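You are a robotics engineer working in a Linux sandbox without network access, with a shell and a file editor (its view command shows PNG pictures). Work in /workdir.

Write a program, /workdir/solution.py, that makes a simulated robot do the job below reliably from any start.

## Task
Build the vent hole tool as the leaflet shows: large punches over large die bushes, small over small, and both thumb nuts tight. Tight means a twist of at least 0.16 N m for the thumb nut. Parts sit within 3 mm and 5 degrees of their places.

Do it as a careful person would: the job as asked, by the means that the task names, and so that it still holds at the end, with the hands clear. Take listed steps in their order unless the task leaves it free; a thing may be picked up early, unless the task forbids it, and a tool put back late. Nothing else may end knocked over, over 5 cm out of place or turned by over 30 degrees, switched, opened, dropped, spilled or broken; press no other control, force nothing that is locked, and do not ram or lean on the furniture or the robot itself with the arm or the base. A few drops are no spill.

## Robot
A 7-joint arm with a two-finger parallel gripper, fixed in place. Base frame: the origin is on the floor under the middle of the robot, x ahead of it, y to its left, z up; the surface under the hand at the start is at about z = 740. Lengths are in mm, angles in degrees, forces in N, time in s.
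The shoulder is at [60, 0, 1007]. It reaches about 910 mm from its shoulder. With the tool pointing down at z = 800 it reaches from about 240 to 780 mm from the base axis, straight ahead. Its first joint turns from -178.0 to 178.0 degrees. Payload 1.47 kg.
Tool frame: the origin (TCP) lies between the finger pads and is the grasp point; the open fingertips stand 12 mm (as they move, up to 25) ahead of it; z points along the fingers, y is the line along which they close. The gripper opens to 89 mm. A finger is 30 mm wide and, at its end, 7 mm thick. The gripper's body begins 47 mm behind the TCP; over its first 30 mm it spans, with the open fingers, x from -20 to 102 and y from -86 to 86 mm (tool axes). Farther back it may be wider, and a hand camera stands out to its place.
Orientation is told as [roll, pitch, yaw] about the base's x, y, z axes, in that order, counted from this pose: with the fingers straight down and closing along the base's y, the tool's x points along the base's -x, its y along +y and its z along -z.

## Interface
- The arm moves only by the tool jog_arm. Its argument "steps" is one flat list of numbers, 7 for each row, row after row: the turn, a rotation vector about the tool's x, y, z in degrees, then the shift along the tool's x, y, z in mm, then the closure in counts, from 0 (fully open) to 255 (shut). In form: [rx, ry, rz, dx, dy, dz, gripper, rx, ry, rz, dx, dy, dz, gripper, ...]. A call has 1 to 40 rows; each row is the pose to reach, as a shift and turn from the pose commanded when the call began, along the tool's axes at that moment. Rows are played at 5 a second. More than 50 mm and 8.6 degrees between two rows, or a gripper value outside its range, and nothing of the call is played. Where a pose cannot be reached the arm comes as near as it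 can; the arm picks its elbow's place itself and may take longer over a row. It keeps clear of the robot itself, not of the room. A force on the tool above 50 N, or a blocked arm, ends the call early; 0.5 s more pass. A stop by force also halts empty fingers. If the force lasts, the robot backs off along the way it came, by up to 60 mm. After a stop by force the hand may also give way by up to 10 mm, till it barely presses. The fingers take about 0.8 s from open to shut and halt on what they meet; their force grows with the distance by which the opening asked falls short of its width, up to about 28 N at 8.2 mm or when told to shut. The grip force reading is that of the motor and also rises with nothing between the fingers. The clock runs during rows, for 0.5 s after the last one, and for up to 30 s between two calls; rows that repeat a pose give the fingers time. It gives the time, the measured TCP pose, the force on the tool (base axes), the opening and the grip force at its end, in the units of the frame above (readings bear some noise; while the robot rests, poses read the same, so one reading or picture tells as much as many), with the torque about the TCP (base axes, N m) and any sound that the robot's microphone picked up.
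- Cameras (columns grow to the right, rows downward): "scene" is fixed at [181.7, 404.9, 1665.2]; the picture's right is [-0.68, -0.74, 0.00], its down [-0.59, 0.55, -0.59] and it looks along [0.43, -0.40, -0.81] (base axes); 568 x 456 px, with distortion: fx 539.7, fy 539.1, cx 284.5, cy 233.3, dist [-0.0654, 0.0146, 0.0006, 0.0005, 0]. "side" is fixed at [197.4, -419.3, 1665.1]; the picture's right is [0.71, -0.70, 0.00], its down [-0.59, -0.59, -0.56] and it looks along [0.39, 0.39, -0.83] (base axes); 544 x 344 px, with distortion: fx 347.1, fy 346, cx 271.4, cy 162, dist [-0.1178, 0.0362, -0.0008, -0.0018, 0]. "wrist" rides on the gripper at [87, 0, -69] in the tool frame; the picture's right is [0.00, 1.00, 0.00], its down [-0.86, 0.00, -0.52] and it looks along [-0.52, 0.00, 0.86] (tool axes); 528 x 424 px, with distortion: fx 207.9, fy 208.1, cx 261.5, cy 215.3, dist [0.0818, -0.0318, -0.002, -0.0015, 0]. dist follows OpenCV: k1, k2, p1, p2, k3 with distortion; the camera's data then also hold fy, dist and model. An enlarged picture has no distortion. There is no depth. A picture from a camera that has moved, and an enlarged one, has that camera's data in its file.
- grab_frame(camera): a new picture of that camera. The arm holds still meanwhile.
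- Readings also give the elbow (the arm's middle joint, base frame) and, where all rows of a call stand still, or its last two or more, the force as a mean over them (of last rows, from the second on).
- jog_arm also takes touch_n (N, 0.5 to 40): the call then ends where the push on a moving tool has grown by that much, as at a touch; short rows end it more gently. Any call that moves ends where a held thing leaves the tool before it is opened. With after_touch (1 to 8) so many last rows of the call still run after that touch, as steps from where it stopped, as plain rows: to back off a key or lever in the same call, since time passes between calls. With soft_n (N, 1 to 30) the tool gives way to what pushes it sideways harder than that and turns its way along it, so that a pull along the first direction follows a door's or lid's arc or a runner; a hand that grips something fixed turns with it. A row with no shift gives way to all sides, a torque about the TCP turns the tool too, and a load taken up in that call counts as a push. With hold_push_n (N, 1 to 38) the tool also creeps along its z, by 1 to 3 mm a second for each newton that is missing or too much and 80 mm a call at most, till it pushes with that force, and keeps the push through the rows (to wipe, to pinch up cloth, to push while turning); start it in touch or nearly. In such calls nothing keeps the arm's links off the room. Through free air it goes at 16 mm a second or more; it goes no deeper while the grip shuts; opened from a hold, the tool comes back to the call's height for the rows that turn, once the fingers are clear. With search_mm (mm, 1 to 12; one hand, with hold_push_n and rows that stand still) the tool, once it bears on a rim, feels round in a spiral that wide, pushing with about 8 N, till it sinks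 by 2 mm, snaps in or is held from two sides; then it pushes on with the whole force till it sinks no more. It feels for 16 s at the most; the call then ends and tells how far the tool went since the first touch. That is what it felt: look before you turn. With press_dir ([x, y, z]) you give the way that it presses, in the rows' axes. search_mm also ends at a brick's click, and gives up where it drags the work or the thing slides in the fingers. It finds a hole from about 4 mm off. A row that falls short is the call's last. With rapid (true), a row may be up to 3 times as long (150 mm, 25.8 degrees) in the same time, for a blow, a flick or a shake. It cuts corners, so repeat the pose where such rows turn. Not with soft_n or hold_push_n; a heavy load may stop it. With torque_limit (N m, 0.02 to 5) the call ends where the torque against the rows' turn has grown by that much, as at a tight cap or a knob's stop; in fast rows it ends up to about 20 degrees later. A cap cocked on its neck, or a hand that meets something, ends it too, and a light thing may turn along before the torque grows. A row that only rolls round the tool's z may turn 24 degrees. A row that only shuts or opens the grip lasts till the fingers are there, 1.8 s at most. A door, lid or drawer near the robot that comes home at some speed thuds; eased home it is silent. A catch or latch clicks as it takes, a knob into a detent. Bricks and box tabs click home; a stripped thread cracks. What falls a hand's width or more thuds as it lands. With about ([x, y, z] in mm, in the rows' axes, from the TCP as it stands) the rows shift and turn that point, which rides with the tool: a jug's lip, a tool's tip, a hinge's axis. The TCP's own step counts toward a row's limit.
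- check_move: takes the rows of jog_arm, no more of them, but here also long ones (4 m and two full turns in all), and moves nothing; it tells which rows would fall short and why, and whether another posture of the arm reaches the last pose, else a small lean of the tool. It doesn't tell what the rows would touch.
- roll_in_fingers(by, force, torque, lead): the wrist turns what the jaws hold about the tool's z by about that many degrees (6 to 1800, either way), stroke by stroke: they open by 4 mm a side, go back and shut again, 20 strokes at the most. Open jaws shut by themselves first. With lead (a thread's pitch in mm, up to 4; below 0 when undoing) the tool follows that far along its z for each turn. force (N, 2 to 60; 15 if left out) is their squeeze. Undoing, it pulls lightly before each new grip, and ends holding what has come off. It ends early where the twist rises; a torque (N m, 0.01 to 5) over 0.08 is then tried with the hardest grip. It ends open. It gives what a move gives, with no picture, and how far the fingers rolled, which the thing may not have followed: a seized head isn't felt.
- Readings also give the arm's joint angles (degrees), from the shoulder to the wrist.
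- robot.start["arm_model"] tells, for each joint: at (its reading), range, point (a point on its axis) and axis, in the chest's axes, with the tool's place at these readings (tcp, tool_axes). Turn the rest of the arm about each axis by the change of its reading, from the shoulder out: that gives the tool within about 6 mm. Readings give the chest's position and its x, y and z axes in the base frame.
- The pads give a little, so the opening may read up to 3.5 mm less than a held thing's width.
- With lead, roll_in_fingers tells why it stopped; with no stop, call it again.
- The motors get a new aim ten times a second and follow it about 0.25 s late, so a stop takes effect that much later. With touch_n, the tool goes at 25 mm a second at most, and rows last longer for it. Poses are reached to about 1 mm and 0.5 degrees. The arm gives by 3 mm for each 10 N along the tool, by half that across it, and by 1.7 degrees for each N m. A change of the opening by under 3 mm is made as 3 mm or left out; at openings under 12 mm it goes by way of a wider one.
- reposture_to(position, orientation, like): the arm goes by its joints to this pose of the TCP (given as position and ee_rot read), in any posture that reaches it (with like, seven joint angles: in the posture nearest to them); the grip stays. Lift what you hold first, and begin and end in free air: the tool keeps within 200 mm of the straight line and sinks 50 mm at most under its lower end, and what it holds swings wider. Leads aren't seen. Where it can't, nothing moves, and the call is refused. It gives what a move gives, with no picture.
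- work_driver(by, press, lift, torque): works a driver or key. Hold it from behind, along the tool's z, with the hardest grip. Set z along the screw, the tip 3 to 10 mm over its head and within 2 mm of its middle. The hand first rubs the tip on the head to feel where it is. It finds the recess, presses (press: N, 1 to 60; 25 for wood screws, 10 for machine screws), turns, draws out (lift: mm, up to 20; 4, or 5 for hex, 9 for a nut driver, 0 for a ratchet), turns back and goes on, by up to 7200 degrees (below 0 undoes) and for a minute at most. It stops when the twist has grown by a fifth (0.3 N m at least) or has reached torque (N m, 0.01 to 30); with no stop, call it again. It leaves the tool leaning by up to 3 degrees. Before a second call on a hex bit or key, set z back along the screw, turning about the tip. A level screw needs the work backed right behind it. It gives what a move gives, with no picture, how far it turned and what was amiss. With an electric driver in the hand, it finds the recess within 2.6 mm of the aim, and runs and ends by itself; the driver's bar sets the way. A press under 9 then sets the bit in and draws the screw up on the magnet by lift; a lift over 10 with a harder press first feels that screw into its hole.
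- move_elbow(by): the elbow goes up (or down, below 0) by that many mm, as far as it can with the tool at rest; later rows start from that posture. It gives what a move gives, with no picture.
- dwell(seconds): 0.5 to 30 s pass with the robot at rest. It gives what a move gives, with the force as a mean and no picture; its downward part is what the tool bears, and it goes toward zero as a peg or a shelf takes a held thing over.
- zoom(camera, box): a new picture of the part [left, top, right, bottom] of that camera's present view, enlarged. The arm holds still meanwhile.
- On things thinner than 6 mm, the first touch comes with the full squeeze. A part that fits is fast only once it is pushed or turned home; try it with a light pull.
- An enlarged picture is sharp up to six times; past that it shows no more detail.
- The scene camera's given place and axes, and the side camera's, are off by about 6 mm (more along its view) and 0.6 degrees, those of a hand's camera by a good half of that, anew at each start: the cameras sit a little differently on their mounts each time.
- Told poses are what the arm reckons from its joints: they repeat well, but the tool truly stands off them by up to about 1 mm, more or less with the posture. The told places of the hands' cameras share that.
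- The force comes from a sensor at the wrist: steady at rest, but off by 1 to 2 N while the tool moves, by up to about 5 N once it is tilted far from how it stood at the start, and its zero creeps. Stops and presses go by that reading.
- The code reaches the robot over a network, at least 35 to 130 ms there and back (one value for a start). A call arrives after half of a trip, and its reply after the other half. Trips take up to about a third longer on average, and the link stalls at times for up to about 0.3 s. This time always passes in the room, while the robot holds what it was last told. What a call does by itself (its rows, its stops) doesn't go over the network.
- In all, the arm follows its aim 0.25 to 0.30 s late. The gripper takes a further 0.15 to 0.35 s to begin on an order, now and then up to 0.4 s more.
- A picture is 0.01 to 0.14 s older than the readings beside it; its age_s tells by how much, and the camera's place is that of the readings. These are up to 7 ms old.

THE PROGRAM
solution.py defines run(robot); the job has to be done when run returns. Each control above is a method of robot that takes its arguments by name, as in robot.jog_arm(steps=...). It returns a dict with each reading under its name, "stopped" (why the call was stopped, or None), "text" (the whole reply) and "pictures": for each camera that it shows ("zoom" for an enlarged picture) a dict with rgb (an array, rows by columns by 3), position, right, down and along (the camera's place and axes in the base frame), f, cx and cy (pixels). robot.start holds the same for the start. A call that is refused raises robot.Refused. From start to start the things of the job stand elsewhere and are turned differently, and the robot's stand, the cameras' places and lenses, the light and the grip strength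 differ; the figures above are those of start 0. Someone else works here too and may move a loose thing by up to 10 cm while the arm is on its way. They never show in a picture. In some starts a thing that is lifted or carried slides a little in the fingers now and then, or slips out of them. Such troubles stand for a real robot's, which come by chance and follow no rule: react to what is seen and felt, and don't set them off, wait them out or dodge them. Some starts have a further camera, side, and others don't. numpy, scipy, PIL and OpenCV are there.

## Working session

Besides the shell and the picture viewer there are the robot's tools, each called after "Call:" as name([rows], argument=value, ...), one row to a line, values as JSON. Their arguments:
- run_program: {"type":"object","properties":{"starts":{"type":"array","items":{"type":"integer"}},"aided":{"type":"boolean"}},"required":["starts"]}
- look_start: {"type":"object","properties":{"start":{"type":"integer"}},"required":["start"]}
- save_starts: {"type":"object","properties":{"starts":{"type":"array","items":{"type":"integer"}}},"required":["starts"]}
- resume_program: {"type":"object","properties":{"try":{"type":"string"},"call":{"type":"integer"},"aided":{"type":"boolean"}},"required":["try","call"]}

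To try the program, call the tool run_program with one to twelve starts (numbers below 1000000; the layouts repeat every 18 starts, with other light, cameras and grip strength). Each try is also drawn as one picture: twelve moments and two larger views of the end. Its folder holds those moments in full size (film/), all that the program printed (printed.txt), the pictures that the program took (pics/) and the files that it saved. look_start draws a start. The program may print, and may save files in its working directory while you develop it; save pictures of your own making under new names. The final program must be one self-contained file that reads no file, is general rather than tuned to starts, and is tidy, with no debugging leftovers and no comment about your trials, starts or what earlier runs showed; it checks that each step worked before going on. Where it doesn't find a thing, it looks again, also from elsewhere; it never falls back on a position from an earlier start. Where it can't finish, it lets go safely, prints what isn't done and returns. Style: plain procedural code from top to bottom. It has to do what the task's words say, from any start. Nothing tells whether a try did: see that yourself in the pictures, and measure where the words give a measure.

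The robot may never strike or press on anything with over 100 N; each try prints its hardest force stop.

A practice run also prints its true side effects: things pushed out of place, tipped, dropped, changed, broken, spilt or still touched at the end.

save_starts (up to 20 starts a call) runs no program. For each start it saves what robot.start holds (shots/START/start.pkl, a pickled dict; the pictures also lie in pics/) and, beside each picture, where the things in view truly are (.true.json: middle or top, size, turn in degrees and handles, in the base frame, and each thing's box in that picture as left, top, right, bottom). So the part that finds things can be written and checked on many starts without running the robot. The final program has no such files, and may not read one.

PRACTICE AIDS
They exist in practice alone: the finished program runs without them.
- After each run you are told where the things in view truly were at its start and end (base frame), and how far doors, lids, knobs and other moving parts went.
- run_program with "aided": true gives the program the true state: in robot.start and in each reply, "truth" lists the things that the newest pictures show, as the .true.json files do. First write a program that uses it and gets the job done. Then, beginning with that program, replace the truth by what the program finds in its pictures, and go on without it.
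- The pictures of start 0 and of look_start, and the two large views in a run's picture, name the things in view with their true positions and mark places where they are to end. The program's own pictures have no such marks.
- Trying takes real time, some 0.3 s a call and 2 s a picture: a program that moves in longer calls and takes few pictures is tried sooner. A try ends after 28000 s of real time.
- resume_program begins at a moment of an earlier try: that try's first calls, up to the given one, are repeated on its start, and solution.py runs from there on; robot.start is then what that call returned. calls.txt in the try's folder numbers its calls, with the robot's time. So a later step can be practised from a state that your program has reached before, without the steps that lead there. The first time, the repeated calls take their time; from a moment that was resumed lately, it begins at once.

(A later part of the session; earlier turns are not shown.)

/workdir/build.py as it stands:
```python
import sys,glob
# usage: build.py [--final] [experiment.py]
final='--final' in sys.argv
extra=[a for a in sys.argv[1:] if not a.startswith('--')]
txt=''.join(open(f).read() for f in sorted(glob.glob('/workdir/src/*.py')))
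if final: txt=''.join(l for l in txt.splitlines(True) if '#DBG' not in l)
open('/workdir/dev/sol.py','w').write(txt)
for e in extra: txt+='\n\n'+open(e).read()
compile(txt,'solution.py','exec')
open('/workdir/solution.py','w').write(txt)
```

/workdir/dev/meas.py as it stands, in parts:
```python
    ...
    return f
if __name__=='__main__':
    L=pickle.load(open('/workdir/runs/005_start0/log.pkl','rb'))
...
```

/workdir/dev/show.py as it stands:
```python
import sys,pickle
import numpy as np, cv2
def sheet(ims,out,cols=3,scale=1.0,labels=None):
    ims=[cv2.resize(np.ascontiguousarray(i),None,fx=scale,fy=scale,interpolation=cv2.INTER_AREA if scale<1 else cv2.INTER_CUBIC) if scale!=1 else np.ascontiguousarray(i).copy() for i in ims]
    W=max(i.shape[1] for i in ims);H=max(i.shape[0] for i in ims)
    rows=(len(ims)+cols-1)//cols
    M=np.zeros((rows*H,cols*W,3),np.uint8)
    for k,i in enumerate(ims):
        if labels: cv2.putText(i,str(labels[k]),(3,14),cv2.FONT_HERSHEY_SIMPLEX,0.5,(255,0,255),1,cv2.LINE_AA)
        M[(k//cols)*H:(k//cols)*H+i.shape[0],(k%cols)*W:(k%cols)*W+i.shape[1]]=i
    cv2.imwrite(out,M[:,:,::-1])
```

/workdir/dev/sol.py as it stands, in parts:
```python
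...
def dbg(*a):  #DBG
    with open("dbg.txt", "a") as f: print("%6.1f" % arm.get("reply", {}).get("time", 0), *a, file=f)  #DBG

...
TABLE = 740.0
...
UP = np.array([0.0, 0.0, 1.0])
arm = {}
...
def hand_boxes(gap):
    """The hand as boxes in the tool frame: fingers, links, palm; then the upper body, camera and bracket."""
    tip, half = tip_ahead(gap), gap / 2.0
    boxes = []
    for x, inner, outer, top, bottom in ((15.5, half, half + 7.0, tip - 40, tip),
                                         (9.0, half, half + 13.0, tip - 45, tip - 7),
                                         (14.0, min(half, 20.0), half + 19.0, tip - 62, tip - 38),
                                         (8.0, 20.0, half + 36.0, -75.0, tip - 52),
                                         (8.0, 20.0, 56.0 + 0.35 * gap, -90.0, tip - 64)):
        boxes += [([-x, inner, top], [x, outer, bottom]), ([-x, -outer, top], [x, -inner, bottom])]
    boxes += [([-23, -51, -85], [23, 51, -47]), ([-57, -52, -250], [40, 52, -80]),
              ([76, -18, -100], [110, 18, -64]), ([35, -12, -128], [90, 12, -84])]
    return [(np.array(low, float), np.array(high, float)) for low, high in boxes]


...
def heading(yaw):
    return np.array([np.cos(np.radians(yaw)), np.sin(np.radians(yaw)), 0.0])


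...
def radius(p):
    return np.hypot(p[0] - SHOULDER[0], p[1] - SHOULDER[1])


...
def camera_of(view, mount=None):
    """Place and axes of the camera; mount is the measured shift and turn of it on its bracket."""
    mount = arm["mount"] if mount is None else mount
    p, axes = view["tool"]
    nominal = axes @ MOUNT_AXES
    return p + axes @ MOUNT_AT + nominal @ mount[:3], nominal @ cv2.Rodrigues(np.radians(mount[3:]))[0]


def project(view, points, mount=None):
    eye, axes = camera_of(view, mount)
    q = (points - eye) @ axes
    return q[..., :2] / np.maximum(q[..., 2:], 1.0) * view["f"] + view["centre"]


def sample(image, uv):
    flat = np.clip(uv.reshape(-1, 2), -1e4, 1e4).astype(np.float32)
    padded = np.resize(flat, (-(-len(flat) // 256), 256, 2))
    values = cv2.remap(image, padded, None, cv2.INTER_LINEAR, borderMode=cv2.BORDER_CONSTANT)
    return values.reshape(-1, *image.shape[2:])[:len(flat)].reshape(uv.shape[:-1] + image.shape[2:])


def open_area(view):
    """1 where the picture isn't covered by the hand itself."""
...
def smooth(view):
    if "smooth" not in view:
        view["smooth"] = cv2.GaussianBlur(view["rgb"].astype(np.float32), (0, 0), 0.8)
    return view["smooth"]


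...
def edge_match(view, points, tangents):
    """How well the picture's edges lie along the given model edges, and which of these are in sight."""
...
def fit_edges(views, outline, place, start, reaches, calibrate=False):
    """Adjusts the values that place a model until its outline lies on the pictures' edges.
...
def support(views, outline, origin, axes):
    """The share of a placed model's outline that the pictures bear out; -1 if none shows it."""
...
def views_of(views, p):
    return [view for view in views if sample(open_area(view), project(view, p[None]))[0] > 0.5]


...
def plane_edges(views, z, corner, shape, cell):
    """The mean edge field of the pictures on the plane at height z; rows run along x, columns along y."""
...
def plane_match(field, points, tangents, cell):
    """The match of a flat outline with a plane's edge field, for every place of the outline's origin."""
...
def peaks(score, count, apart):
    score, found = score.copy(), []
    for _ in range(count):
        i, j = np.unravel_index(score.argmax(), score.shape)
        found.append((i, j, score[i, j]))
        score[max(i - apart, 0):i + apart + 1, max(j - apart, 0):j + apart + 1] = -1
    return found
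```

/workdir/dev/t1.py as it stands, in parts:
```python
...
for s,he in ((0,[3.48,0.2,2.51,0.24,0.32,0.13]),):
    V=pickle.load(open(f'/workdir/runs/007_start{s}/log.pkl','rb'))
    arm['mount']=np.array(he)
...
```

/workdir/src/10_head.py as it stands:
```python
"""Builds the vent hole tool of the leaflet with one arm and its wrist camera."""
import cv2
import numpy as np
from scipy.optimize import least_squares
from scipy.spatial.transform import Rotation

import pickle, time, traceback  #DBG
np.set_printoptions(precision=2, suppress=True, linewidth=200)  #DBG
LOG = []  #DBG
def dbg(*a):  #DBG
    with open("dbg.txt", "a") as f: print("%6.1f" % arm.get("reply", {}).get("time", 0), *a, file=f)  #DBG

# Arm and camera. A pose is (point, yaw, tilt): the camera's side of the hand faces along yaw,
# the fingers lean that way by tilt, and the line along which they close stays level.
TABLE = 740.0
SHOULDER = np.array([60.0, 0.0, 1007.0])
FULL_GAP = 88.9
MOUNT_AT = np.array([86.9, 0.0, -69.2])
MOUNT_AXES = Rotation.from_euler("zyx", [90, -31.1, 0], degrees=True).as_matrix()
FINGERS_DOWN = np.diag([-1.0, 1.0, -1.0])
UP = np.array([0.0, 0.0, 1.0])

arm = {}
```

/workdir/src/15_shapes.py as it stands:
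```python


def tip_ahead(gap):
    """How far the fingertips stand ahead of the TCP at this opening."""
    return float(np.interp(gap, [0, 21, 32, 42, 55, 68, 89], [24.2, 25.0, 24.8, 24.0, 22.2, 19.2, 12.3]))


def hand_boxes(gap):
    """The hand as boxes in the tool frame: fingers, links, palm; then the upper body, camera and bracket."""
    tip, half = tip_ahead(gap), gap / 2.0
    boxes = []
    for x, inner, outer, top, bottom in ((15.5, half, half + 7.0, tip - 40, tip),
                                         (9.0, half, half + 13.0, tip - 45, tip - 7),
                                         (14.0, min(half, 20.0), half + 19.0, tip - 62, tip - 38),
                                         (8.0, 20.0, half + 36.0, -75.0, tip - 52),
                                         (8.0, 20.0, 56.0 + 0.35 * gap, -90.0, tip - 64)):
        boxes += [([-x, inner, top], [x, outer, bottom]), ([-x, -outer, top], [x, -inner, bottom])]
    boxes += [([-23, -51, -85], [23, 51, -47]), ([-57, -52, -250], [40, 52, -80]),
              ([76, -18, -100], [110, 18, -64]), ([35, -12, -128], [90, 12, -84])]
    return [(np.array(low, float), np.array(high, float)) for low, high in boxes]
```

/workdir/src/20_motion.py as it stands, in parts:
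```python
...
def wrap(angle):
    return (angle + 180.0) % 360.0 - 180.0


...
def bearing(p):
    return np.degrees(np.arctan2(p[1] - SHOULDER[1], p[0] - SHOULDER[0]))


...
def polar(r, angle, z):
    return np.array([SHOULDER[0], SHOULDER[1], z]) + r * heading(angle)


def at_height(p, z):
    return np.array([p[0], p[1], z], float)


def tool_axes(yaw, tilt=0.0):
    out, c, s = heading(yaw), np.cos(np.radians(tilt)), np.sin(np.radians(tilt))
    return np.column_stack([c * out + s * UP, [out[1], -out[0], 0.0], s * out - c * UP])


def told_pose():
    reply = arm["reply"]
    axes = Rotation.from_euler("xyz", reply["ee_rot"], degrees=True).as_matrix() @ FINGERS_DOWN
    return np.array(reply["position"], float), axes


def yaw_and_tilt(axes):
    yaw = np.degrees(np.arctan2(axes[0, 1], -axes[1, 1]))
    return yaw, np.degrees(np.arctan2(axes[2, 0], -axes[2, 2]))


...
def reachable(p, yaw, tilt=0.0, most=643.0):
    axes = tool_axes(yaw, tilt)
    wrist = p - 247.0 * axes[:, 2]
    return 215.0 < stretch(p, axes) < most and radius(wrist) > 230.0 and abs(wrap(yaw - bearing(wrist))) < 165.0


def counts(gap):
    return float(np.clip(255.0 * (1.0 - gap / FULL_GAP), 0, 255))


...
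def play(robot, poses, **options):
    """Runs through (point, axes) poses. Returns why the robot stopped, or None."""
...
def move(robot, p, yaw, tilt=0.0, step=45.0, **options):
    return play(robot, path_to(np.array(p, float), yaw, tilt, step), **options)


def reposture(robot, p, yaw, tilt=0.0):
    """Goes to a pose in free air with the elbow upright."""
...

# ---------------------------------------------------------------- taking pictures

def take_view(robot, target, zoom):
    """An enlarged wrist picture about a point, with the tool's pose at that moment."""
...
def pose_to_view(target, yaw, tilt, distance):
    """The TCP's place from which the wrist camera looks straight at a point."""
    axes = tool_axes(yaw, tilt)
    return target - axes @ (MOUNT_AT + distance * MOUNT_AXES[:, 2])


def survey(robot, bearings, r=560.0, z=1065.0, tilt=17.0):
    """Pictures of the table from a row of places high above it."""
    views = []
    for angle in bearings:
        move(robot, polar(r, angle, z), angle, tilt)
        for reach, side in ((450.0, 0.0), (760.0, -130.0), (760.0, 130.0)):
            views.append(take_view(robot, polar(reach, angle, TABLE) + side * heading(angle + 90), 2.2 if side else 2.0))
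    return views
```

View /workdir/pics/a.png

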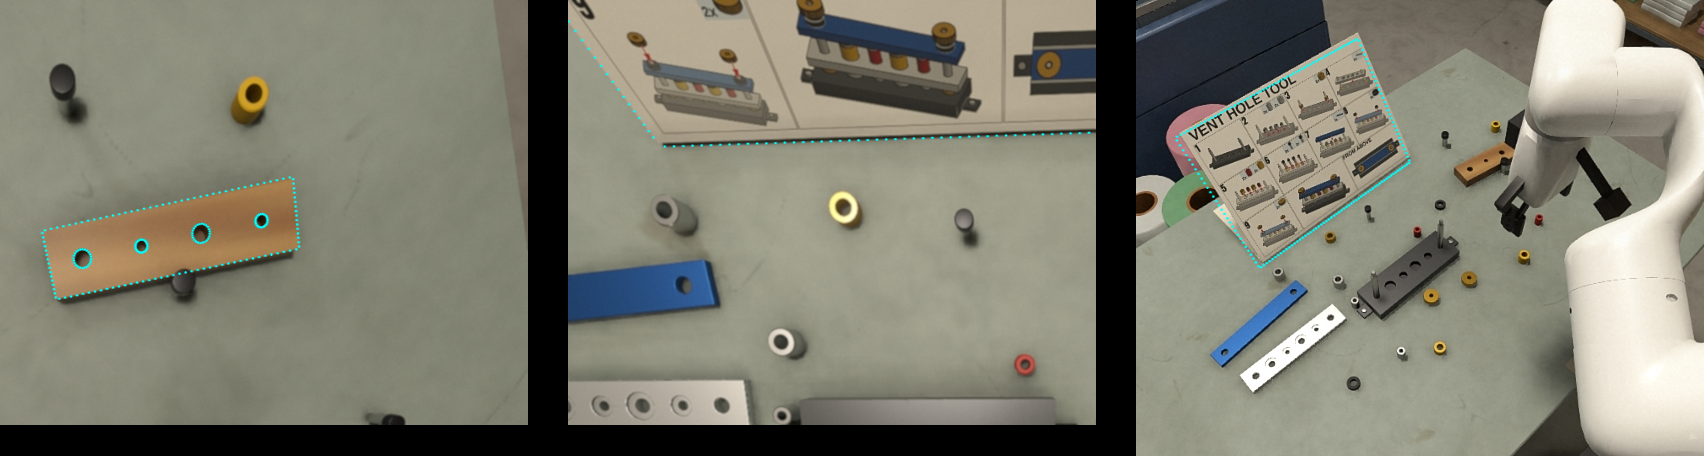

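```bash
cd /workdir
cat > src/12_parts.py <<'EOF'

# Round parts: outer radius, bore radius, height, chamfer and colour. A punch is a head on a shank.
ROUND = {
    "large die bush": dict(r=11.0, bore=6.05, h=22.0, chamfer=1.0, colour="grey"),
    "small die bush": dict(r=8.0, bore=4.05, h=22.0, chamfer=1.0, colour="grey"),
    "brass spacer": dict(r=11.0, bore=6.4, h=14.0, chamfer=0.0, colour="yellow"),
    "large spring sleeve": dict(r=11.0, bore=6.25, h=22.0, chamfer=1.0, colour="yellow"),
    "small spring sleeve": dict(r=8.0, bore=4.25, h=22.0, chamfer=1.0, colour="red"),
    "large punch": dict(r=9.0, bore=0.0, h=41.0, chamfer=0.5, colour="grey", shank=6.0, head=10.0),
    "small punch": dict(r=7.0, bore=0.0, h=41.0, chamfer=0.5, colour="grey", shank=4.0, head=10.0),
    "buffer ring": dict(r=12.0, bore=6.35, h=8.0, chamfer=0.0, colour="grey"),
    "thumb nut": dict(r=15.0, bore=4.05, h=12.0, chamfer=0.0, colour="yellow"),
}

# Oblong things: length, width, height and holes (place along the length, radius, depth below the top).
POST = 84.0
SEATS = ((-50.0, "small"), (-16.0, "large"), (16.0, "small"), (50.0, "large"))
POST_HOLES = [(-POST, 6.7, 0.0), (POST, 6.7, 0.0)]
POCKETS = [(x, 11.1 if size == "large" else 8.1, 0.0) for x, size in SEATS]
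OBLONG = {
    "base": dict(l=210.0, w=70.0, h=22.0, holes=POCKETS),
    "rack": dict(l=190.0, w=50.0, h=24.0, holes=[(-69.0, 4.6, 0.0), (-23.0, 6.7, 0.0), (23.0, 4.6, 0.0), (69.0, 6.7, 0.0)]),
    "punch guide": dict(l=210.0, w=42.0, h=12.0, holes=POST_HOLES + POCKETS + [(x, r - 5.0 if r > 10 else r - 4.0, 2.0)
                                                                            for x, r, _ in POCKETS]),
    "striker bar": dict(l=210.0, w=34.0, h=10.0, holes=POST_HOLES),
}
POST_SHOULDER, POST_TIP = 96.0, 109.0
LEAFLET_WIDTH, LEAFLET_SLANT, LEAFLET_LEAN = 420.0, 297.0, np.radians(30.0)
EOF
cat > src/35_models.py <<'EOF'


# ---------------------------------------------------------------- outlines of the things

def ring(x, r, z, count=None):
    angle = np.linspace(0, 2 * np.pi, count or int(16 + 3 * r), endpoint=False)
    c, s = np.cos(angle), np.sin(angle)
    return np.c_[x + r * c, r * s, np.full(len(c), z)], np.c_[-s, c, 0 * c]


def segment(a, b, spacing=2.0):
    a, b = np.array(a, float), np.array(b, float)
    length = np.linalg.norm(b - a)
    count = max(int(length / spacing), 2)
    return a + np.outer((np.arange(count) + 0.5) / count, b - a), np.tile((b - a) / length, (count, 1))


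def flanks(x, r, low, high, eye, spacing=2.0):
    """The two contour lines of an upright cylinder."""
    toward = np.arctan2(eye[1], eye[0] - x)
    spread = np.arccos(min(r / max(np.hypot(eye[0] - x, eye[1]), 1e-6), 1.0))
    feet = [(x + r * np.cos(a), r * np.sin(a)) for a in (toward - spread, toward + spread)]
    return [segment((*foot, low), (*foot, high), spacing) for foot in feet]


def joined(pieces):
    return np.vstack([p for p, _ in pieces]), np.vstack([t for _, t in pieces])


def round_outline(kind, eye):
    shape = ROUND[kind]
    r, h, chamfer = shape["r"], shape["h"], shape["chamfer"]
    neck = h - shape.get("head", h)
    pieces = []
    for radius_, low, high in [(r, neck, h)] + ([(shape["shank"], 0.0, neck)] if neck else []):
        sight = eye - [0, 0, (low + high) / 2]
        side_on = np.hypot(*sight[:2]) / np.linalg.norm(sight)
        if side_on * (high - low) > 2.5 and np.hypot(*sight[:2]) > 2 * radius_:
            pieces += flanks(0.0, radius_, low + chamfer, high - chamfer, eye, 1.5 / side_on)
        for z, outward in ((low, -1.0), (high, 1.0)):
            if z == neck and radius_ < r:
                continue
            if outward * (eye[2] - z) > 0:
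                points, tangents = ring(0.0, radius_, z - outward * chamfer)
                pieces.append((points, tangents))
                if chamfer >= 1.0:
                    pieces.append(ring(0.0, radius_ - chamfer, z, 24))
                if shape["bore"]:
                    pieces.append(ring(0.0, shape["bore"], z, 48))
            else:
                points, tangents = ring(0.0, radius_, z - outward * chamfer / 2)
                facing = ((eye - points)[:, :2] * points[:, :2]).sum(1) / radius_ > 0.12 * np.linalg.norm(sight)
                pieces.append((points[facing], tangents[facing]))
    points, tangents = joined(pieces)
    if neck and eye[2] > neck:
        crossing = points + (eye - points) * ((neck - points[:, 2]) / (eye[2] - points[:, 2]))[:, None]
        shown = (points[:, 2] >= neck) | (np.hypot(crossing[:, 0], crossing[:, 1]) > r + 0.5)
        points, tangents = points[shown], tangents[shown]
    return points, tangents


def oblong_top(kind):
    shape = OBLONG[kind]
    x, y, h = shape["l"] / 2, shape["w"] / 2, shape["h"]
    corners = [(-x, -y, h), (x, -y, h), (x, y, h), (-x, y, h)]
    sides = [segment(corners[k - 1], corners[k], 4.0 if k % 2 else 1.5) for k in range(4)]
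    return joined(sides + [ring(at, r, h - depth) for at, r, depth in shape["holes"]])


def base_outline(eye):
    pieces = [oblong_top("base")]
    for x in (-POST, POST):
        pieces += flanks(x, 5.95, 40.0, POST_SHOULDER - 2, eye, 3.0) + [ring(x, 3.0, POST_TIP)]
        pieces += flanks(x, 3.95, POST_SHOULDER + 3, POST_TIP - 2, eye)
    return joined(pieces)


def leaflet_outline():
    """The sheet's lower edge and sides, and the upright lines that frame its lowest drawings."""
    def on_sheet(x, s):
        return x, -s * np.sin(LEAFLET_LEAN), 2.0 + s * np.cos(LEAFLET_LEAN)
    half = LEAFLET_WIDTH / 2
    return joined([segment(on_sheet(-half, 0), on_sheet(half, 0), 8.0)]
                  + [segment(on_sheet(x, 3), on_sheet(x, 90), 3.0) for x in (-half, half)])


def outline_of(kind):
    if kind in ROUND:
        return lambda eye: round_outline(kind, eye)
    if kind == "base":
        return base_outline
    fixed = leaflet_outline() if kind == "leaflet" else oblong_top(kind)
    return lambda eye: fixed


def yawed(yaw):
    return np.column_stack([heading(yaw), heading(yaw + 90), UP])


def pose_on_table(kind, x, y, yaw=0.0, lying=False, z=TABLE):
    """Origin (middle of the foot) and axes of a thing. A lying round part points its top along yaw."""
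    if not lying:
        return np.array([x, y, z]), yawed(yaw)
    shape = ROUND[kind]
    foot = shape.get("shank", shape["r"])
    rise = np.arctan2(shape["r"] - foot, shape["h"] - shape.get("head", 0.0))
    axis = np.cos(rise) * heading(yaw) + np.sin(rise) * UP
    across = heading(yaw + 90)
    origin = np.array([x, y, z + foot * np.cos(rise)]) - shape["h"] / 2 * np.cos(rise) * heading(yaw)
    return origin, np.column_stack([np.cross(across, axis), across, axis])


def pose_of(thing):
    return pose_on_table(thing["kind"], thing["x"], thing["y"], thing["yaw"], thing["lying"], thing["z"])


def spot(thing):
    return np.array([thing["x"], thing["y"], thing["z"]])


def height_of(thing):
    if thing["kind"] in ROUND:
        return 2 * ROUND[thing["kind"]]["r"] if thing["lying"] else ROUND[thing["kind"]]["h"]
    return OBLONG[thing["kind"]]["h"] if thing["kind"] in OBLONG else 0.0


def top_of(thing):
    return spot(thing) + height_of(thing) * UP


def new_thing(kind, x, y, yaw=0.0, lying=False, z=TABLE):
    return {"kind": kind, "x": float(x), "y": float(y), "z": z, "yaw": float(yaw), "lying": lying, "support": 0.0}


def refine(views, thing, reaches, calibrate=False, free_height=False):
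    """Fits a thing's place to the pictures and notes how well they bear it out."""
    names = ["x", "y"] + ["yaw"] * (thing["lying"] or thing["kind"] not in ROUND) + ["z"] * free_height
    outline = outline_of(thing["kind"])
    values = fit_edges(views, outline, lambda v: pose_of({**thing, **dict(zip(names, v))}),
                       [thing[name] for name in names], reaches, calibrate)
    thing.update(zip(names, values))
    thing["support"] = support(views, outline, *pose_of(thing))
    return thing


def solids_of(thing):
    """A thing as boxes and cylinders: (origin, axes, half sizes, is a cylinder about its z)."""
    origin, axes = pose_of(thing)
    kind = thing["kind"]

    def solid(centre, half, is_round=False, turn=np.eye(3)):
        return origin + axes @ np.array(centre, float), axes @ turn, np.array(half, float), is_round

    if kind in ROUND:
        shape = ROUND[kind]
        return [solid((0, 0, shape["h"] / 2), (shape["r"], shape["r"], shape["h"] / 2), True)]
    if kind == "leaflet":
        back, high = LEAFLET_SLANT * np.sin(LEAFLET_LEAN), LEAFLET_SLANT * np.cos(LEAFLET_LEAN)
        half = (LEAFLET_WIDTH / 2 + 3, 5, LEAFLET_SLANT / 2 + 3)
        return [solid((0, -back / 2, high / 2), half, turn=Rotation.from_rotvec([LEAFLET_LEAN, 0, 0]).as_matrix()),
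                solid((0, -back, high / 4), (LEAFLET_WIDTH / 2 + 3, back / 2, high / 4))]
    shape = OBLONG[kind]
    solids = [solid((0, 0, shape["h"] / 2), (shape["l"] / 2, shape["w"] / 2, shape["h"] / 2))]
    if kind == "base":
        solids.append(solid((0, 0, 4.5), (123, 12, 4.5)))
        solids += [solid((x, 0, POST_TIP / 2), (6, 6, POST_TIP / 2), True) for x in (-POST, POST)]
    return solids


def distance_to(solid, points):
    """Signed distance of points from a solid."""
    origin, axes, half, is_round = solid
    q = np.abs((points - origin) @ axes)
    if is_round:
        excess = np.stack([np.hypot(q[..., 0], q[..., 1]) - half[0], q[..., 2] - half[2]], -1)
    else:
        excess = q - half
    return np.linalg.norm(np.maximum(excess, 0), axis=-1) + np.minimum(excess.max(-1), 0)


def distance_from(things, points):
    gaps = [distance_to(solid, points) for thing in things for solid in solids_of(thing)]
    return np.min(gaps, axis=0) if gaps else np.full(points.shape[:-1], 1e3)
EOF
cat > src/40_find.py <<'EOF'


# ---------------------------------------------------------------- finding the things

def region_about(p, half, cell):
    return np.array([p[0] - half, p[1] - half]), (int(2 * half / cell),) * 2, cell


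def whole_table(cell):
    return np.array([200.0, -700.0]), (int(780 / cell), int(1560 / cell)), cell


def colour_seen(views, points):
    """Redness and yellowness of a patch, relative to the table's colour; glare is discounted."""
    tints = []
    for view in views:
        uv = project(view, points)
        seen = sample(open_area(view), uv) > 0.99
        if seen.mean() > 0.5:
            if "table" not in view:
                pixels = smooth(view)[::6, ::6][open_area(view)[::6, ::6] > 0]
                plain = pixels[np.ptp(pixels, axis=1) < 0.35 * pixels.max(1)]
                view["table"] = np.median(plain if len(plain) > 50 else pixels, axis=0) + 4.0
            r, g, b = (np.median(sample(smooth(view), uv[seen]), axis=0) + 4.0) / view["table"]
            tints.append((np.log(r / g), np.log(g / b)))
    return max(tints, key=lambda tint: np.hypot(*tint)) if tints else None


def colour_of(views, thing):
    origin, axes = pose_of(thing)
    if thing["kind"] not in ROUND:
        points = segment((-70, 13, height_of(thing)), (70, 13, height_of(thing)), 5.0)[0]
    elif thing["lying"]:
        shape = ROUND[thing["kind"]]
        points = segment((-shape["r"], 0, shape["h"] - shape.get("head", shape["h"]) + 1), (-shape["r"], 0, shape["h"] - 1), 1.0)[0]
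    else:
        shape = ROUND[thing["kind"]]
        points = ring(0.0, (shape["r"] + shape["bore"]) / 2, shape["h"])[0]
    tint = colour_seen(views, origin + points @ axes.T)
    thing["tint"] = tint  #DBG
    if tint is None:
        return None
    redness, yellowness = tint
    if yellowness < -0.2 and redness < -0.15:
        return "blue"
    if redness > 0.3 and redness > 1.3 * yellowness:
        return "red"
    return "yellow" if yellowness > 0.25 else "grey"


def find_oblong(views, kind, region, others=()):
    """The best place of the base, the rack or a bar in a region, or None."""
    corner, shape, cell = region
    field = plane_edges(views, TABLE + OBLONG[kind]["h"], corner, shape, cell)
    points, tangents = oblong_top(kind)
    guesses = []
    for yaw in np.arange(0.0, 180.0, 3.0):
        score = plane_match(field, points @ yawed(yaw).T, tangents @ yawed(yaw).T, cell)
        guesses += [(value, *(corner + cell * np.array([i, j])), yaw) for i, j, value in peaks(score, 3, int(40 / cell))]
    found = []
    for _, x, y, yaw in sorted(guesses, reverse=True):
        p = np.array([x, y, TABLE + 5])
        if len(found) < 6 and distance_from(others, p) > 10 and all(np.hypot(x - t["x"], y - t["y"]) > 12 for t in found):
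            shown = views_of(views, p + 70 * heading(yaw)) + views_of(views, p - 70 * heading(yaw))
            shown = [view for view in views if any(view is other for other in shown)]
            found += [refine(shown, new_thing(kind, x, y, yaw + turn), (5.0, 2.5, 1.2)) for turn in (0, 180)]
    if kind == "striker bar":
        found = [thing for thing in found if colour_of(views, thing) == "blue"]
    best = max(found, key=lambda thing: thing["support"], default=None)
    dbg("oblong", kind, [(round(t["x"]), round(t["y"]), round(t["yaw"]), round(t["support"], 2)) for t in found])  #DBG
    return best if best and best["support"] > 0.36 else None


def find_leaflet(views, others):
    corner, shape, cell = whole_table(3.0)
    field = plane_edges(views, TABLE + 2.0, corner, shape, cell)
    points, tangents = segment((-LEAFLET_WIDTH / 2, 0, 0), (LEAFLET_WIDTH / 2, 0, 0), 3.0)
    guesses = []
    for yaw in np.arange(30.0, 170.0, 1.0):
        score = plane_match(field, points @ yawed(yaw).T, tangents @ yawed(yaw).T, cell)
        score[:int((600 - corner[0]) / cell)] = 0
        guesses += [(value, *(corner + cell * np.array([i, j])), yaw) for i, j, value in peaks(score, 3, 3)]
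    points, tangents = leaflet_outline()
    tried = []
    for _, x, y, yaw in sorted(guesses, reverse=True)[:40]:
        origins = np.array([x, y, TABLE]) + np.outer(np.arange(-120.0, 121.0, 1.5), heading(yaw))
        placed, along = origins[:, None] + points @ yawed(yaw).T, tangents @ yawed(yaw).T
        match, seen = np.sum([edge_match(view, placed, along) for view in views], axis=0)
        score = (match / np.maximum(seen, 1.0)).mean(1)
        tried.append((score.max(), *origins[score.argmax(), :2], yaw))
    found = [refine(views, new_thing("leaflet", x, y, yaw), (3.0, 1.5)) for _, x, y, yaw in sorted(tried, reverse=True)[:4]]
    dbg("leaflet", [(round(t["x"]), round(t["y"]), round(t["yaw"]), round(t["support"], 2)) for t in found], np.array(sorted(tried, reverse=True)[:4])[:, 0])  #DBG
    found = [thing for thing in found if thing["support"] > 0.3 and distance_from(others, spot(thing)) > 20]
    return max(found, key=lambda thing: thing["support"], default=None)


def hidden_by(things, eye, p):
    return distance_from(things, p + np.outer(np.arange(4.0, 300.0, 3.0), (eye - p) / np.linalg.norm(eye - p))).min() < 0


def find_round(views, region, others, least=0.36):
    """The round parts that stand upright in a region, clear of the other things, the surest first."""
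    corner, shape, cell = region
    fields = {h: plane_edges(views, TABLE + h, corner, shape, cell) for h in {s["h"] for s in ROUND.values()}}
    guesses = []
    for kind, part in ROUND.items():
        circles = [ring(0.0, part["r"] - 0.3, 0.0, 60)] + ([ring(0.0, part["bore"], 0.0, 40)] if part["bore"] else [])
        score = plane_match(fields[part["h"]], *joined(circles), cell)
        for i, j, value in peaks(score, 40, int(8 / cell)):
            thing = new_thing(kind, *(corner + cell * np.array([i, j])))
            if value > 0.6 * least and radius(spot(thing)) < 900 and distance_from(others, spot(thing) + 2 * UP) > 0.7 * part.get("shank", part["r"]):
                shown = [v for v in views_of(views, top_of(thing)) if not hidden_by(others, camera_of(v)[0], top_of(thing))]
                if shown and colour_of(shown, thing) == part["colour"]:
                    guesses.append(refine(shown, thing, (1.2, 0.6)))
    found = []
    for thing in sorted(guesses, key=lambda thing: -thing["support"]):
        shown = views_of(views, top_of(thing))
        taken = [other for other in found if np.hypot(thing["x"] - other["x"], thing["y"] - other["y"]) < 15
                 or np.mean([apart_in(view, thing, other) < 7 for view in shown] or [1]) > 0.4]
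        if thing["support"] > least and not taken:
            found.append(thing)
        for other in taken: other.setdefault("rivals", []).append((thing["kind"], round(thing["support"], 2)))  #DBG
    return found


def apart_in(view, thing, other):
    """How far (mm) the top of one part lies from the axis of another, as a picture shows them."""
    line = project(view, spot(other) + np.outer(np.linspace(0, height_of(other), 6), UP))
    scale = view["f"] / np.linalg.norm(camera_of(view)[0] - top_of(thing))
    return np.linalg.norm(line - project(view, top_of(thing)), axis=1).min() / scale
EOF
sed -i 's/(14.0, min(half, 20.0), half + 19.0, tip - 62, tip - 38)/(14.0, max(half - 12.0, 0.0), half + 19.0, tip - 62, tip - 38)/' src/15_shapes.py
python3 build.py && cat > dev/t2.py <<'EOF'
import sol,sys,json,os; from sol import *
sol.dbg=lambda *a:print(*a)
def truth(s): return json.load(open(f'/workdir/shots/{s%18}/pics/000_scene.true.json'))['things']
def report(found,s):
    T=truth(s)
    for f in found:
        t=min(T,key=lambda t:np.hypot(t['centre'][0]-f['x'],t['centre'][1]-f['y']));d=np.hypot(t['centre'][0]-f['x'],t['centre'][1]-f['y'])
        print('  %-20s %4.0f %4.0f s=%.2f'%(f['kind'],f['x'],f['y'],f['support']),('ok %.1f'%d if t['name']==f['kind'] else 'WRONG '+t['name']) if d<12 else '-',np.array(f.get('tint',0)),f.get('rivals',[])[:2])
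if __name__=='__main__':
  for s in map(int,sys.argv[1:]):
    V=pickle.load(open(f'/workdir/runs/007_start{s}/log.pkl','rb'))
    arm['mount']=np.zeros(6)
    t=time.time();b=find_oblong(V,'base',whole_table(3.0));print('t',time.time()-t)
    if s==0: arm['mount']=np.array([3.48,0.2,2.51,0.24,0.32,0.13])
    O=[b]
    for k in ('rack','punch guide','striker bar'): O.append(find_oblong(V,k,whole_table(3.0),O))
    O=[o for o in O if o]
    O.append(find_leaflet(V,O));print('t',time.time()-t)
    O=[o for o in O if o]
    F=find_round(V,whole_table(1.0),O);print('t',time.time()-t)
    report(F,s)
EOF
cd dev && python3 t2.py 0 11
```

```text
oblong base [(608, 55, 90, np.float64(0.45)), (608, 55, 270, np.float64(0.37)), (635, 314, 91, np.float64(0.13)), (635, 314, 271, np.float64(0.13)), (607, -11, 90, np.float64(0.16)), (608, -13, 270, np.float64(0.15))]
t 1.4365379810333252
oblong rack [(702, -296, 81, np.float64(0.83)), (702, -297, 261, np.float64(0.56)), (694, -344, 81, np.float64(0.3)), (695, -342, 261, np.float64(0.53)), (709, -249, 81, np.float64(0.31)), (709, -251, 261, np.float64(0.54))]
oblong punch guide [(639, 308, 90, np.float64(0.67)), (639, 308, 270, np.float64(0.56)), (638, 374, 90, np.float64(0.36)), (639, 376, 270, np.float64(0.32)), (639, 242, 90, np.float64(0.33)), (639, 243, 270, np.float64(0.29))]
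oblong striker bar [(725, 325, 96, np.float64(0.88)), (725, 325, 276, np.float64(0.88)), (705, 321, 291, np.float64(0.29))]
leaflet [(841, 39, 91, np.float64(0.75)), (841, 39, 91, np.float64(0.75)), (840, 38, 92, np.float64(0.83)), (842, 38, 92, np.float64(0.82))] [0.62 0.6  0.52 0.45]
t 7.651106595993042
t 13.118980169296265
  large spring sleeve   479 -143 s=0.91 ok 1.2 [0.25 1.1 ] [('brass spacer', np.float64(0.75)), ('thumb nut', np.float64(0.34))]
  brass spacer          789  110 s=0.90 ok 1.4 [0.23 0.85] [('large spring sleeve', np.float64(0.62)), ('thumb nut', np.float64(0.36))]
  large spring sleeve   773 -382 s=0.88 ok 1.0 [0.26 1.16] [('brass spacer', np.float64(0.63)), ('thumb nut', np.float64(0.34))]
  small spring sleeve   672  -29 s=0.88 ok 0.9 [0.91 0.03] []
  small spring sleeve   520 -239 s=0.86 ok 0.6 [1.   0.05] []
  small punch           510 -420 s=0.83 ok 0.7 [ 0.05 -0.08] [('large punch', np.float64(0.53)), ('small die bush', np.float64(0.49))]
  thumb nut             520  -26 s=0.83 - [0.34 1.4 ] [('large spring sleeve', np.float64(0.36)), ('brass spacer', np.float64(0.35))]
  thumb nut             542   54 s=0.82 - [0.32 1.16] [('large spring sleeve', np.float64(0.36)), ('brass spacer', np.float64(0.35))]
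  large die bush        690  165 s=0.81 ok 0.9 [ 0.01 -0.12] [('small die bush', np.float64(0.61)), ('buffer ring', np.float64(0.46))]
  small die bush        631  171 s=0.78 ok 0.9 [ 0.02 -0.11] [('small punch', np.float64(0.32)), ('large punch', np.float64(0.24))]
  brass spacer          456  116 s=0.76 - [0.27 0.78] [('large spring sleeve', np.float64(0.52)), ('thumb nut', np.float64(0.37))]
  buffer ring           512  272 s=0.75 - [ 0.05 -0.04] [('large die bush', np.float64(0.29)), ('large punch', np.float64(0.27))]
  buffer ring           695 -119 s=0.75 ok 0.8 [ 0.05 -0.03] [('large die bush', np.float64(0.38)), ('large die bush', np.float64(0.36))]
  large die bush        785  241 s=0.66 ok 1.0 [ 0.01 -0.11] [('small die bush', np.float64(0.56)), ('buffer ring', np.float64(0.35))]
  large punch           819 -255 s=0.61 ok 2.4 [ 0.04 -0.07] [('small punch', np.float64(0.37)), ('buffer ring', np.float64(0.33))]
  small punch           774   17 s=0.60 ok 0.6 [ 0.05 -0.08] [('small die bush', np.float64(0.28)), ('small die bush', np.float64(0.24))]
  small die bush        496  175 s=0.52 ok 1.1 [ 0.03 -0.02] [('buffer ring', np.float64(0.3)), ('large die bush', np.float64(0.26))]
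  large punch           669 -293 s=0.47 ok 1.3 [ 0.05 -0.09] [('small punch', np.float64(0.45)), ('small die bush', np.float64(0.26))]
  small die bush        215  406 s=0.39 - [ 0.05 -0.03] []
oblong base [(609, 45, 90, np.float64(0.64)), (609, 45, 270, np.float64(0.44)), (579, 424, 84, np.float64(0.1)), (579, 425, 264, np.float64(0.08)), (608, -21, 89, np.float64(0.26)), (609, -20, 270, np.float64(0.17))]
t 1.362135648727417
oblong rack [(716, -245, 90, np.float64(0.81)), (716, -245, 270, np.float64(0.49)), (716, -293, 90, np.float64(0.33)), (716, -291, 270, np.float64(0.55)), (716, -197, 90, np.float64(0.3)), (716, -199, 270, np.float64(0.54))]
oblong punch guide [(578, 426, 86, np.float64(0.56)), (578, 426, 266, np.float64(0.67)), (573, 358, 86, np.float64(0.35)), (573, 360, 266, np.float64(0.44)), (583, 491, 86, np.float64(0.32)), (583, 492, 266, np.float64(0.39))]
oblong striker bar [(800, 390, 104, np.float64(0.66)), (800, 390, 284, np.float64(0.66)), (788, 387, 276, np.float64(0.17)), (790, 429, 105, np.float64(0.3)), (790, 429, 285, np.float64(0.3))]
leaflet [(835, 56, 89, np.float64(0.79)), (835, 56, 89, np.float64(0.79)), (835, 56, 89, np.float64(0.79)), (834, 47, 90, np.float64(0.75))] [0.54 0.53 0.5  0.46]
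t 7.213728189468384
t 11.619263172149658
  small spring sleeve   614 -105 s=0.92 ok 4.9 [0.94 0.01] []
  large spring sleeve   707   -7 s=0.90 ok 6.2 [0.26 1.09] [('brass spacer', np.float64(0.69)), ('thumb nut', np.float64(0.37))]
  small spring sleeve   738  -61 s=0.88 ok 6.6 [1.03 0.03] []
  brass spacer          601  237 s=0.87 ok 5.3 [0.29 0.9 ] [('large spring sleeve', np.float64(0.67)), ('thumb nut', np.float64(0.36))]
  brass spacer          414 -156 s=0.87 - [0.3  0.91] [('large spring sleeve', np.float64(0.56)), ('thumb nut', np.float64(0.35))]
  thumb nut             544 -316 s=0.87 - [0.32 1.13] [('large punch', np.float64(0.32)), ('brass spacer', np.float64(0.31))]
  large spring sleeve   782  -59 s=0.86 ok 6.8 [0.25 1.17] [('brass spacer', np.float64(0.69)), ('thumb nut', np.float64(0.38))]
  thumb nut             499   31 s=0.83 - [0.33 1.15] [('large spring sleeve', np.float64(0.37)), ('brass spacer', np.float64(0.32))]
  large die bush        502  373 s=0.80 ok 5.8 [ 0.04 -0.08] [('small die bush', np.float64(0.59)), ('buffer ring', np.float64(0.55))]
  buffer ring           663   52 s=0.79 ok 5.5 [ 0.06 -0.05] [('large die bush', np.float64(0.43)), ('large die bush', np.float64(0.28))]
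  large punch           560 -379 s=0.77 ok 5.7 [ 0.05 -0.09] [('small punch', np.float64(0.52)), ('large die bush', np.float64(0.34))]
  small die bush        638  163 s=0.76 ok 4.9 [ 0.03 -0.11] [('large die bush', np.float64(0.37)), ('small punch', np.float64(0.36))]
  large punch           517 -116 s=0.74 ok 4.5 [ 0.08 -0.07] [('small punch', np.float64(0.53)), ('small die bush', np.float64(0.25))]
  buffer ring           519  -70 s=0.74 - [ 0.05 -0.05] [('large die bush', np.float64(0.43)), ('small die bush', np.float64(0.31))]
  small punch           802 -168 s=0.69 ok 6.2 [ 0.05 -0.1 ] [('small die bush', np.float64(0.25)), ('small die bush', np.float64(0.24))]
  small punch           707   40 s=0.65 ok 6.1 [ 0.04 -0.1 ] [('small die bush', np.float64(0.26)), ('large punch', np.float64(0.19))]
  small die bush        553   23 s=0.58 ok 4.7 [ 0.05 -0.04] [('large die bush', np.float64(0.23))]
  large die bush        761  165 s=0.58 ok 6.5 [ 0.02 -0.11] [('small die bush', np.float64(0.52)), ('buffer ring', np.float64(0.28))]
```

```bash
cd /workdir
python3 - <<'EOF'
import re
p='/workdir/src/20_motion.py';s=open(p).read()
s=s[:s.index('def survey(')].rstrip()+'\n'
s=s.replace('''# ---------------------------------------------------------------- taking pictures
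''','''def hold_still(robot, rows=2, **options):
    return play(robot, [arm["aim"]] * rows, **options)


def set_gap(robot, gap):
    arm["grip"] = counts(gap)
    return hold_still(robot, 1)


def rise_to(robot, z, step=45.0):
    p, axes = arm["aim"]
    return move(robot, at_height(p, z), *yaw_and_tilt(axes), step=step) if p[2] < z - 1 else None


def lower_to(robot, z, step, **options):
    """Straight down in even steps."""
    p, axes = arm["aim"]
    count = max(int(np.ceil((p[2] - z) / step)), 1)
    return play(robot, [(at_height(p, h), axes) for h in np.linspace(p[2], z, count + 1)[1:]], **options)


# ---------------------------------------------------------------- taking pictures
''')
open(p,'w').write(s)
p='/workdir/src/40_find.py';s=open(p).read()
s=s.replace('best["support"] > 0.36 else','best["support"] > (0.25 if kind == "base" else 0.4) else')
s=s.replace('and radius(spot(thing)) < 900 and','and 260 < radius(spot(thing)) < 920 and')
s=s.replace('round(t["support"], 2)','round(float(t["support"]), 2)').replace('round(thing["support"], 2)','round(float(thing["support"]), 2)')
open(p,'w').write(s)
p='/workdir/src/10_head.py';s=open(p).read()
s=s.replace('arm = {}\n','arm = {}\nworld = {}\n')
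open(p,'w').write(s)
EOF
cat > src/50_world.py <<'EOF'


# ---------------------------------------------------------------- learning the table

def survey(robot, bearings, r=570.0, tilt=21.0):
    """Pictures of the whole table from a row of places high above it."""
    views = []
    for angle in bearings:
        move(robot, polar(r, angle, 1065.0), angle, tilt)
        for reach, side in ((470.0, 0.0), (790.0, -120.0), (790.0, 120.0)):
            views.append(take_view(robot, polar(reach, angle, TABLE) + side * heading(angle + 90), 2.1))
    return views


def calibrate(robot, base):
    """Measures how the camera sits on the hand from several looks at the base, and with it the base's place."""
    middle = top_of(base) + 20 * UP
    out = bearing(middle)
    along = out + (base["yaw"] - out) % 180.0
    views = []
    for yaw, tilt, distance in ((along - 180, 0, None), (along - 180, 27, 300), (out, 31, 340), (out, 5, 260),
                                (along, 27, 300), (along, 0, None)):
        p = pose_to_view(middle, yaw, tilt, distance) if distance else at_height(middle, 900.0)
        if reachable(p, yaw, tilt):
            move(robot, p, yaw, tilt)
            views.append(take_view(robot, middle + (0 if distance else 25) * heading(yaw), 2.3 if distance else 1.9))
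    refine(views, base, (6.0, 3.0), free_height=False)
    refine(views, base, (4.0, 2.5, 1.5, 0.8, 0.5), calibrate=True, free_height=True)
    return views
EOF
cat > src/60_hand.py <<'EOF'


# ---------------------------------------------------------------- room for the hand

def hand_points(gap, closed_to):
    """Points on the hand's surface, the fingers' way from gap to closed_to included."""
    clouds = []
    boxes = hand_boxes(gap) + hand_boxes(closed_to)[:2]
    for low, high in boxes:
        spacing = 3.0 if high[2] > 0 else 7.0 if high[2] > -70 else 12.0
        lines = [np.linspace(a, b, int(np.ceil((b - a) / spacing)) + 1) for a, b in zip(low, high)]
        grid = np.array(np.meshgrid(*lines)).reshape(3, -1).T
        shell = (grid[:, :2] == low[:2]).any(1) | (grid == high).any(1)
        clouds.append(grid[shell & (grid[:, 2] > -190)])
    return np.vstack(clouds)


def clearance(points, p, axes, solids):
    """The least distance of the hand's points from the solids, counted up to 12 mm."""
    placed = p + points @ axes.T
    least = 12.0
    for solid in solids:
        origin, turn, half, _ = solid
        near = np.all(np.abs(placed - origin) < np.abs(turn) @ half + 12.0, axis=1)
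        if near.any():
            least = min(least, distance_to(solid, placed[near]).min())
    return least


def solids_near(p, but=None, within=170.0):
    solids = [solid for thing in all_things() if thing is not but for solid in solids_of(thing)]
    return [solid for solid in solids if distance_to(solid, p) < within]


def all_things():
    return world["fixed"] + world["built"] + world["loose"]
EOF
cat > dev/e_ins.py <<'EOF'
def inhand(robot, kind, origin_t, tag):
    arm["tag"] = tag
    p, axes = told_pose()
    h = ROUND[kind]["h"]
    v = take_view(robot, p + axes @ (origin_t - [0, 0, h / 2]), 4.5)
    return v
def run(robot):
    arm.update(reply=robot.start, grip=0.0, mount=np.zeros(6), tag="survey")
    arm["aim"] = told_pose()
    try:
        reposture(robot, polar(570, -40, 1065), -40, 21)
        V = survey(robot, (-40, -20, 0, 20, 40, 58))
        base = find_oblong(V, "base", whole_table(3.0))
        arm["tag"] = "calib"
        C = calibrate(robot, base)
        dbg("base", base, arm["mount"])
        for v in (C[0], C[-1]):
            dbg("  single", refine([v], dict(base), (0.8, 0.5)), refine([v], dict(base), (0.8, 0.5), free_height=True))
        base["z"] = TABLE
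        O = [base]
        for k in ("rack", "punch guide", "striker bar"): O.append(find_oblong(V, k, whole_table(3.0), O))
        O.append(find_leaflet(V, O))
        F = find_round(V, whole_table(1.0), O)
        world.update(fixed=O, built=[], loose=F)
        dbg([(f["kind"], round(f["x"]), round(f["y"])) for f in F])
        for kind, seat, off in (("large die bush", 50, 0.0), ("small die bush", -50, 0.8)):
            t = min([f for f in F if f["kind"] == kind and distance_from(O, spot(f)) > 30], key=lambda f: radius(spot(f)))
            az = bearing(spot(t))
            arm["tag"] = "look"
            arm["grip"] = 0
            move(robot, pose_to_view(top_of(t), az, 25, 250), az, 25)
            v = take_view(robot, top_of(t), 6)
            refine([v], t, (2.0, 1.0, 0.5))
            dbg("look", t)
            d = 2 * ROUND[kind]["r"]
            yaw = base["yaw"] + (180 if seat > 0 else 0)
            pts = hand_points(d + 8, d); sol = solids_near(spot(t), t)
            g = spot(t) + (13.5 + 25) * UP
            gy = max(np.arange(az - 90, az + 91, 10), key=lambda y: clearance(pts, g, tool_axes(y), sol) - abs(wrap(y - yaw)) / 100)
            arm["grip"] = counts(d + 8)
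            move(robot, at_height(g, 890), gy)
            move(robot, g + 20 * UP, gy)
            lower_to(robot, g[2], 4.0, touch_n=4)
            dbg("at grasp", told_pose()[0] - g, arm["reply"]["finger_gap"])
            set_gap(robot, 0)
            dbg(arm["reply"]["text"])
            p, axes = told_pose()
            ot = axes.T @ (spot(t) - p)
            inhand(robot, kind, ot, "heldA")
            rise_to(robot, 890)
            tgt = top_of(base) + seat * heading(base["yaw"]) + off * heading(yaw)
            ot[1] = 0
            above = tgt - tool_axes(yaw) @ ot
            move(robot, at_height(above, 890), yaw)
            move(robot, above + 12 * UP, yaw)
            inhand(robot, kind, ot, "heldB")
            arm["tag"] = "wide"
            take_view(robot, tgt + 30 * heading(yaw), 2.2)
            lower_to(robot, above[2] + 3, 3.0)
            dbg("hover", told_pose()[0] - above)
            s = lower_to(robot, above[2] - 14, 1.5, touch_n=5)
            dbg("down", told_pose()[0] - above, s, arm["reply"]["ft_force"], arm["reply"]["wrist_torque"])
            if told_pose()[0][2] - above[2] > -10:
                s = hold_still(robot, 3, hold_push_n=12, search_mm=3)
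                dbg("search", told_pose()[0] - above, arm["reply"]["text"])
                arm["aim"] = told_pose()
            inhand(robot, kind, ot, "heldC")
            set_gap(robot, d + 6)
            rise_to(robot, 890)
            world["loose"].remove(t)
    except Exception:
        dbg(traceback.format_exc())
    pickle.dump(LOG, open("log.pkl", "wb"))
EOF
python3 build.py dev/e_ins.py
```

```text
(no output)
```

Call:
run_program(starts=[1,4])

```text
start 1: the program ran to its end; ended at 101 s after 71 calls; force stops 0; side effects: none; picture: runs/008_start1/film.png
truly, at the start (base frame, mm): large die bush middle [672.0, -47.0, 751.0], turned 34.0 degrees; large spring sleeve middle [412.0, -220.0, 751.0], turned 116.0 degrees; large punch middle [551.0, -299.0, 760.0], turned 79.0 degrees; small die bush middle [723.0, -57.0, 751.0], turned 70.0 degrees; small spring sleeve middle [486.0, -278.0, 751.0], turned 163.0 degrees; small punch middle [368.0, -463.0, 760.0], turned 154.0 degrees; large die bush middle [422.0, 377.0, 751.0], turned 160.0 degrees; large spring sleeve middle [540.0, -340.0, 751.0], turned 176.0 degrees; large punch middle [678.0, -140.0, 760.0], turned 149.0 degrees; small die bush middle [568.0, 384.0, 751.0], turned 119.0 degrees; small spring sleeve middle [617.0, -239.0, 751.0], turned 57.0 degrees; small punch middle [673.0, -194.0, 760.0], turned -33.0 degrees; punch guide middle [443.0, 182.0, 746.0], turned -157.0 degrees; striker bar middle [641.0, 187.0, 745.0], turned -85.0 degrees; brass spacer middle [755.0, -4.0, 747.0], turned -137.0 degrees; buffer ring middle [635.0, 11.0, 744.0], turned 48.0 degrees
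truly, at the end (base frame, mm): large die bush middle [672.0, -47.0, 751.0], turned 34.0 degrees; large spring sleeve middle [412.0, -220.0, 751.0], turned 116.0 degrees; large punch middle [551.0, -299.0, 760.0], turned 79.0 degrees; small die bush middle [723.0, -57.0, 751.0], turned 70.0 degrees; small spring sleeve middle [486.0, -278.0, 751.0], turned 163.0 degrees; small punch middle [368.0, -463.0, 760.0], turned 154.0 degrees; large die bush middle [560.0, 0.0, 761.0], turned 114.0 degrees; large spring sleeve middle [540.0, -340.0, 751.0], turned 176.0 degrees; large punch middle [678.0, -140.0, 760.0], turned 149.0 degrees; small die bush middle [560.0, -100.0, 761.0], turned 123.0 degrees; small spring sleeve middle [617.0, -239.0, 751.0], turned 57.0 degrees; small punch middle [673.0, -194.0, 760.0], turned -33.0 degrees; punch guide middle [443.0, 182.0, 746.0], turned -157.0 degrees; striker bar middle [641.0, 187.0, 745.0], turned -85.0 degrees; brass spacer middle [755.0, -4.0, 747.0], turned -137.0 degrees; buffer ring middle [635.0, 11.0, 744.0], turned 48.0 degrees

start 4: the program ran to its end; ended at 116 s after 73 calls; force stops 0; side effects: none; picture: runs/008_start4/film.png
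truly, at the start (base frame, mm): large die bush middle [637.0, -11.0, 751.0], turned -79.0 degrees; large spring sleeve middle [574.0, -177.0, 751.0], turned -166.0 degrees; large punch middle [466.0, 46.0, 760.0], turned -124.0 degrees; small die bush middle [488.0, 193.0, 751.0], turned -179.0 degrees; small spring sleeve middle [698.0, 60.0, 751.0], turned -19.0 degrees; small punch middle [666.0, -219.0, 760.0], turned 23.0 degrees; large die bush middle [617.0, 305.0, 751.0], turned 74.0 degrees; large spring sleeve middle [503.0, -160.0, 751.0], turned -149.0 degrees; large punch middle [745.0, -52.0, 760.0], turned 168.0 degrees; small die bush middle [447.0, 186.0, 751.0], turned -10.0 degrees; small spring sleeve middle [508.0, -281.0, 751.0], turned -95.0 degrees; small punch middle [747.0, -176.0, 760.0], turned -87.0 degrees; punch guide middle [641.0, 158.0, 746.0], turned -96.0 degrees; striker bar middle [356.0, 197.0, 745.0], turned 87.0 degrees; brass spacer middle [744.0, 109.0, 747.0], turned -9.0 degrees; buffer ring middle [725.0, 165.0, 744.0], turned -169.0 degrees
truly, at the end (base frame, mm): large die bush middle [560.0, 50.0, 761.0], turned -80.0 degrees; large spring sleeve middle [574.0, -177.0, 751.0], turned -166.0 degrees; large punch middle [466.0, 46.0, 760.0], turned -124.0 degrees; small die bush middle [488.0, 193.0, 751.0], turned -179.0 degrees; small spring sleeve middle [698.0, 60.0, 751.0], turned -19.0 degrees; small punch middle [666.0, -219.0, 760.0], turned 23.0 degrees; large die bush middle [617.0, 305.0, 751.0], turned 74.0 degrees; large spring sleeve middle [503.0, -160.0, 751.0], turned -149.0 degrees; large punch middle [745.0, -52.0, 760.0], turned 168.0 degrees; small die bush middle [560.0, -49.0, 761.0],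 turned 34.0 degrees; small spring sleeve middle [508.0, -281.0, 751.0], turned -95.0 degrees; small punch middle [747.0, -176.0, 760.0], turned -87.0 degrees; punch guide middle [641.0, 158.0, 746.0], turned -96.0 degrees; striker bar middle [356.0, 197.0, 745.0], turned 87.0 degrees; brass spacer middle [744.0, 109.0, 747.0], turned -9.0 degrees; buffer ring middle [725.0, 165.0, 744.0], turned -169.0 degrees
```

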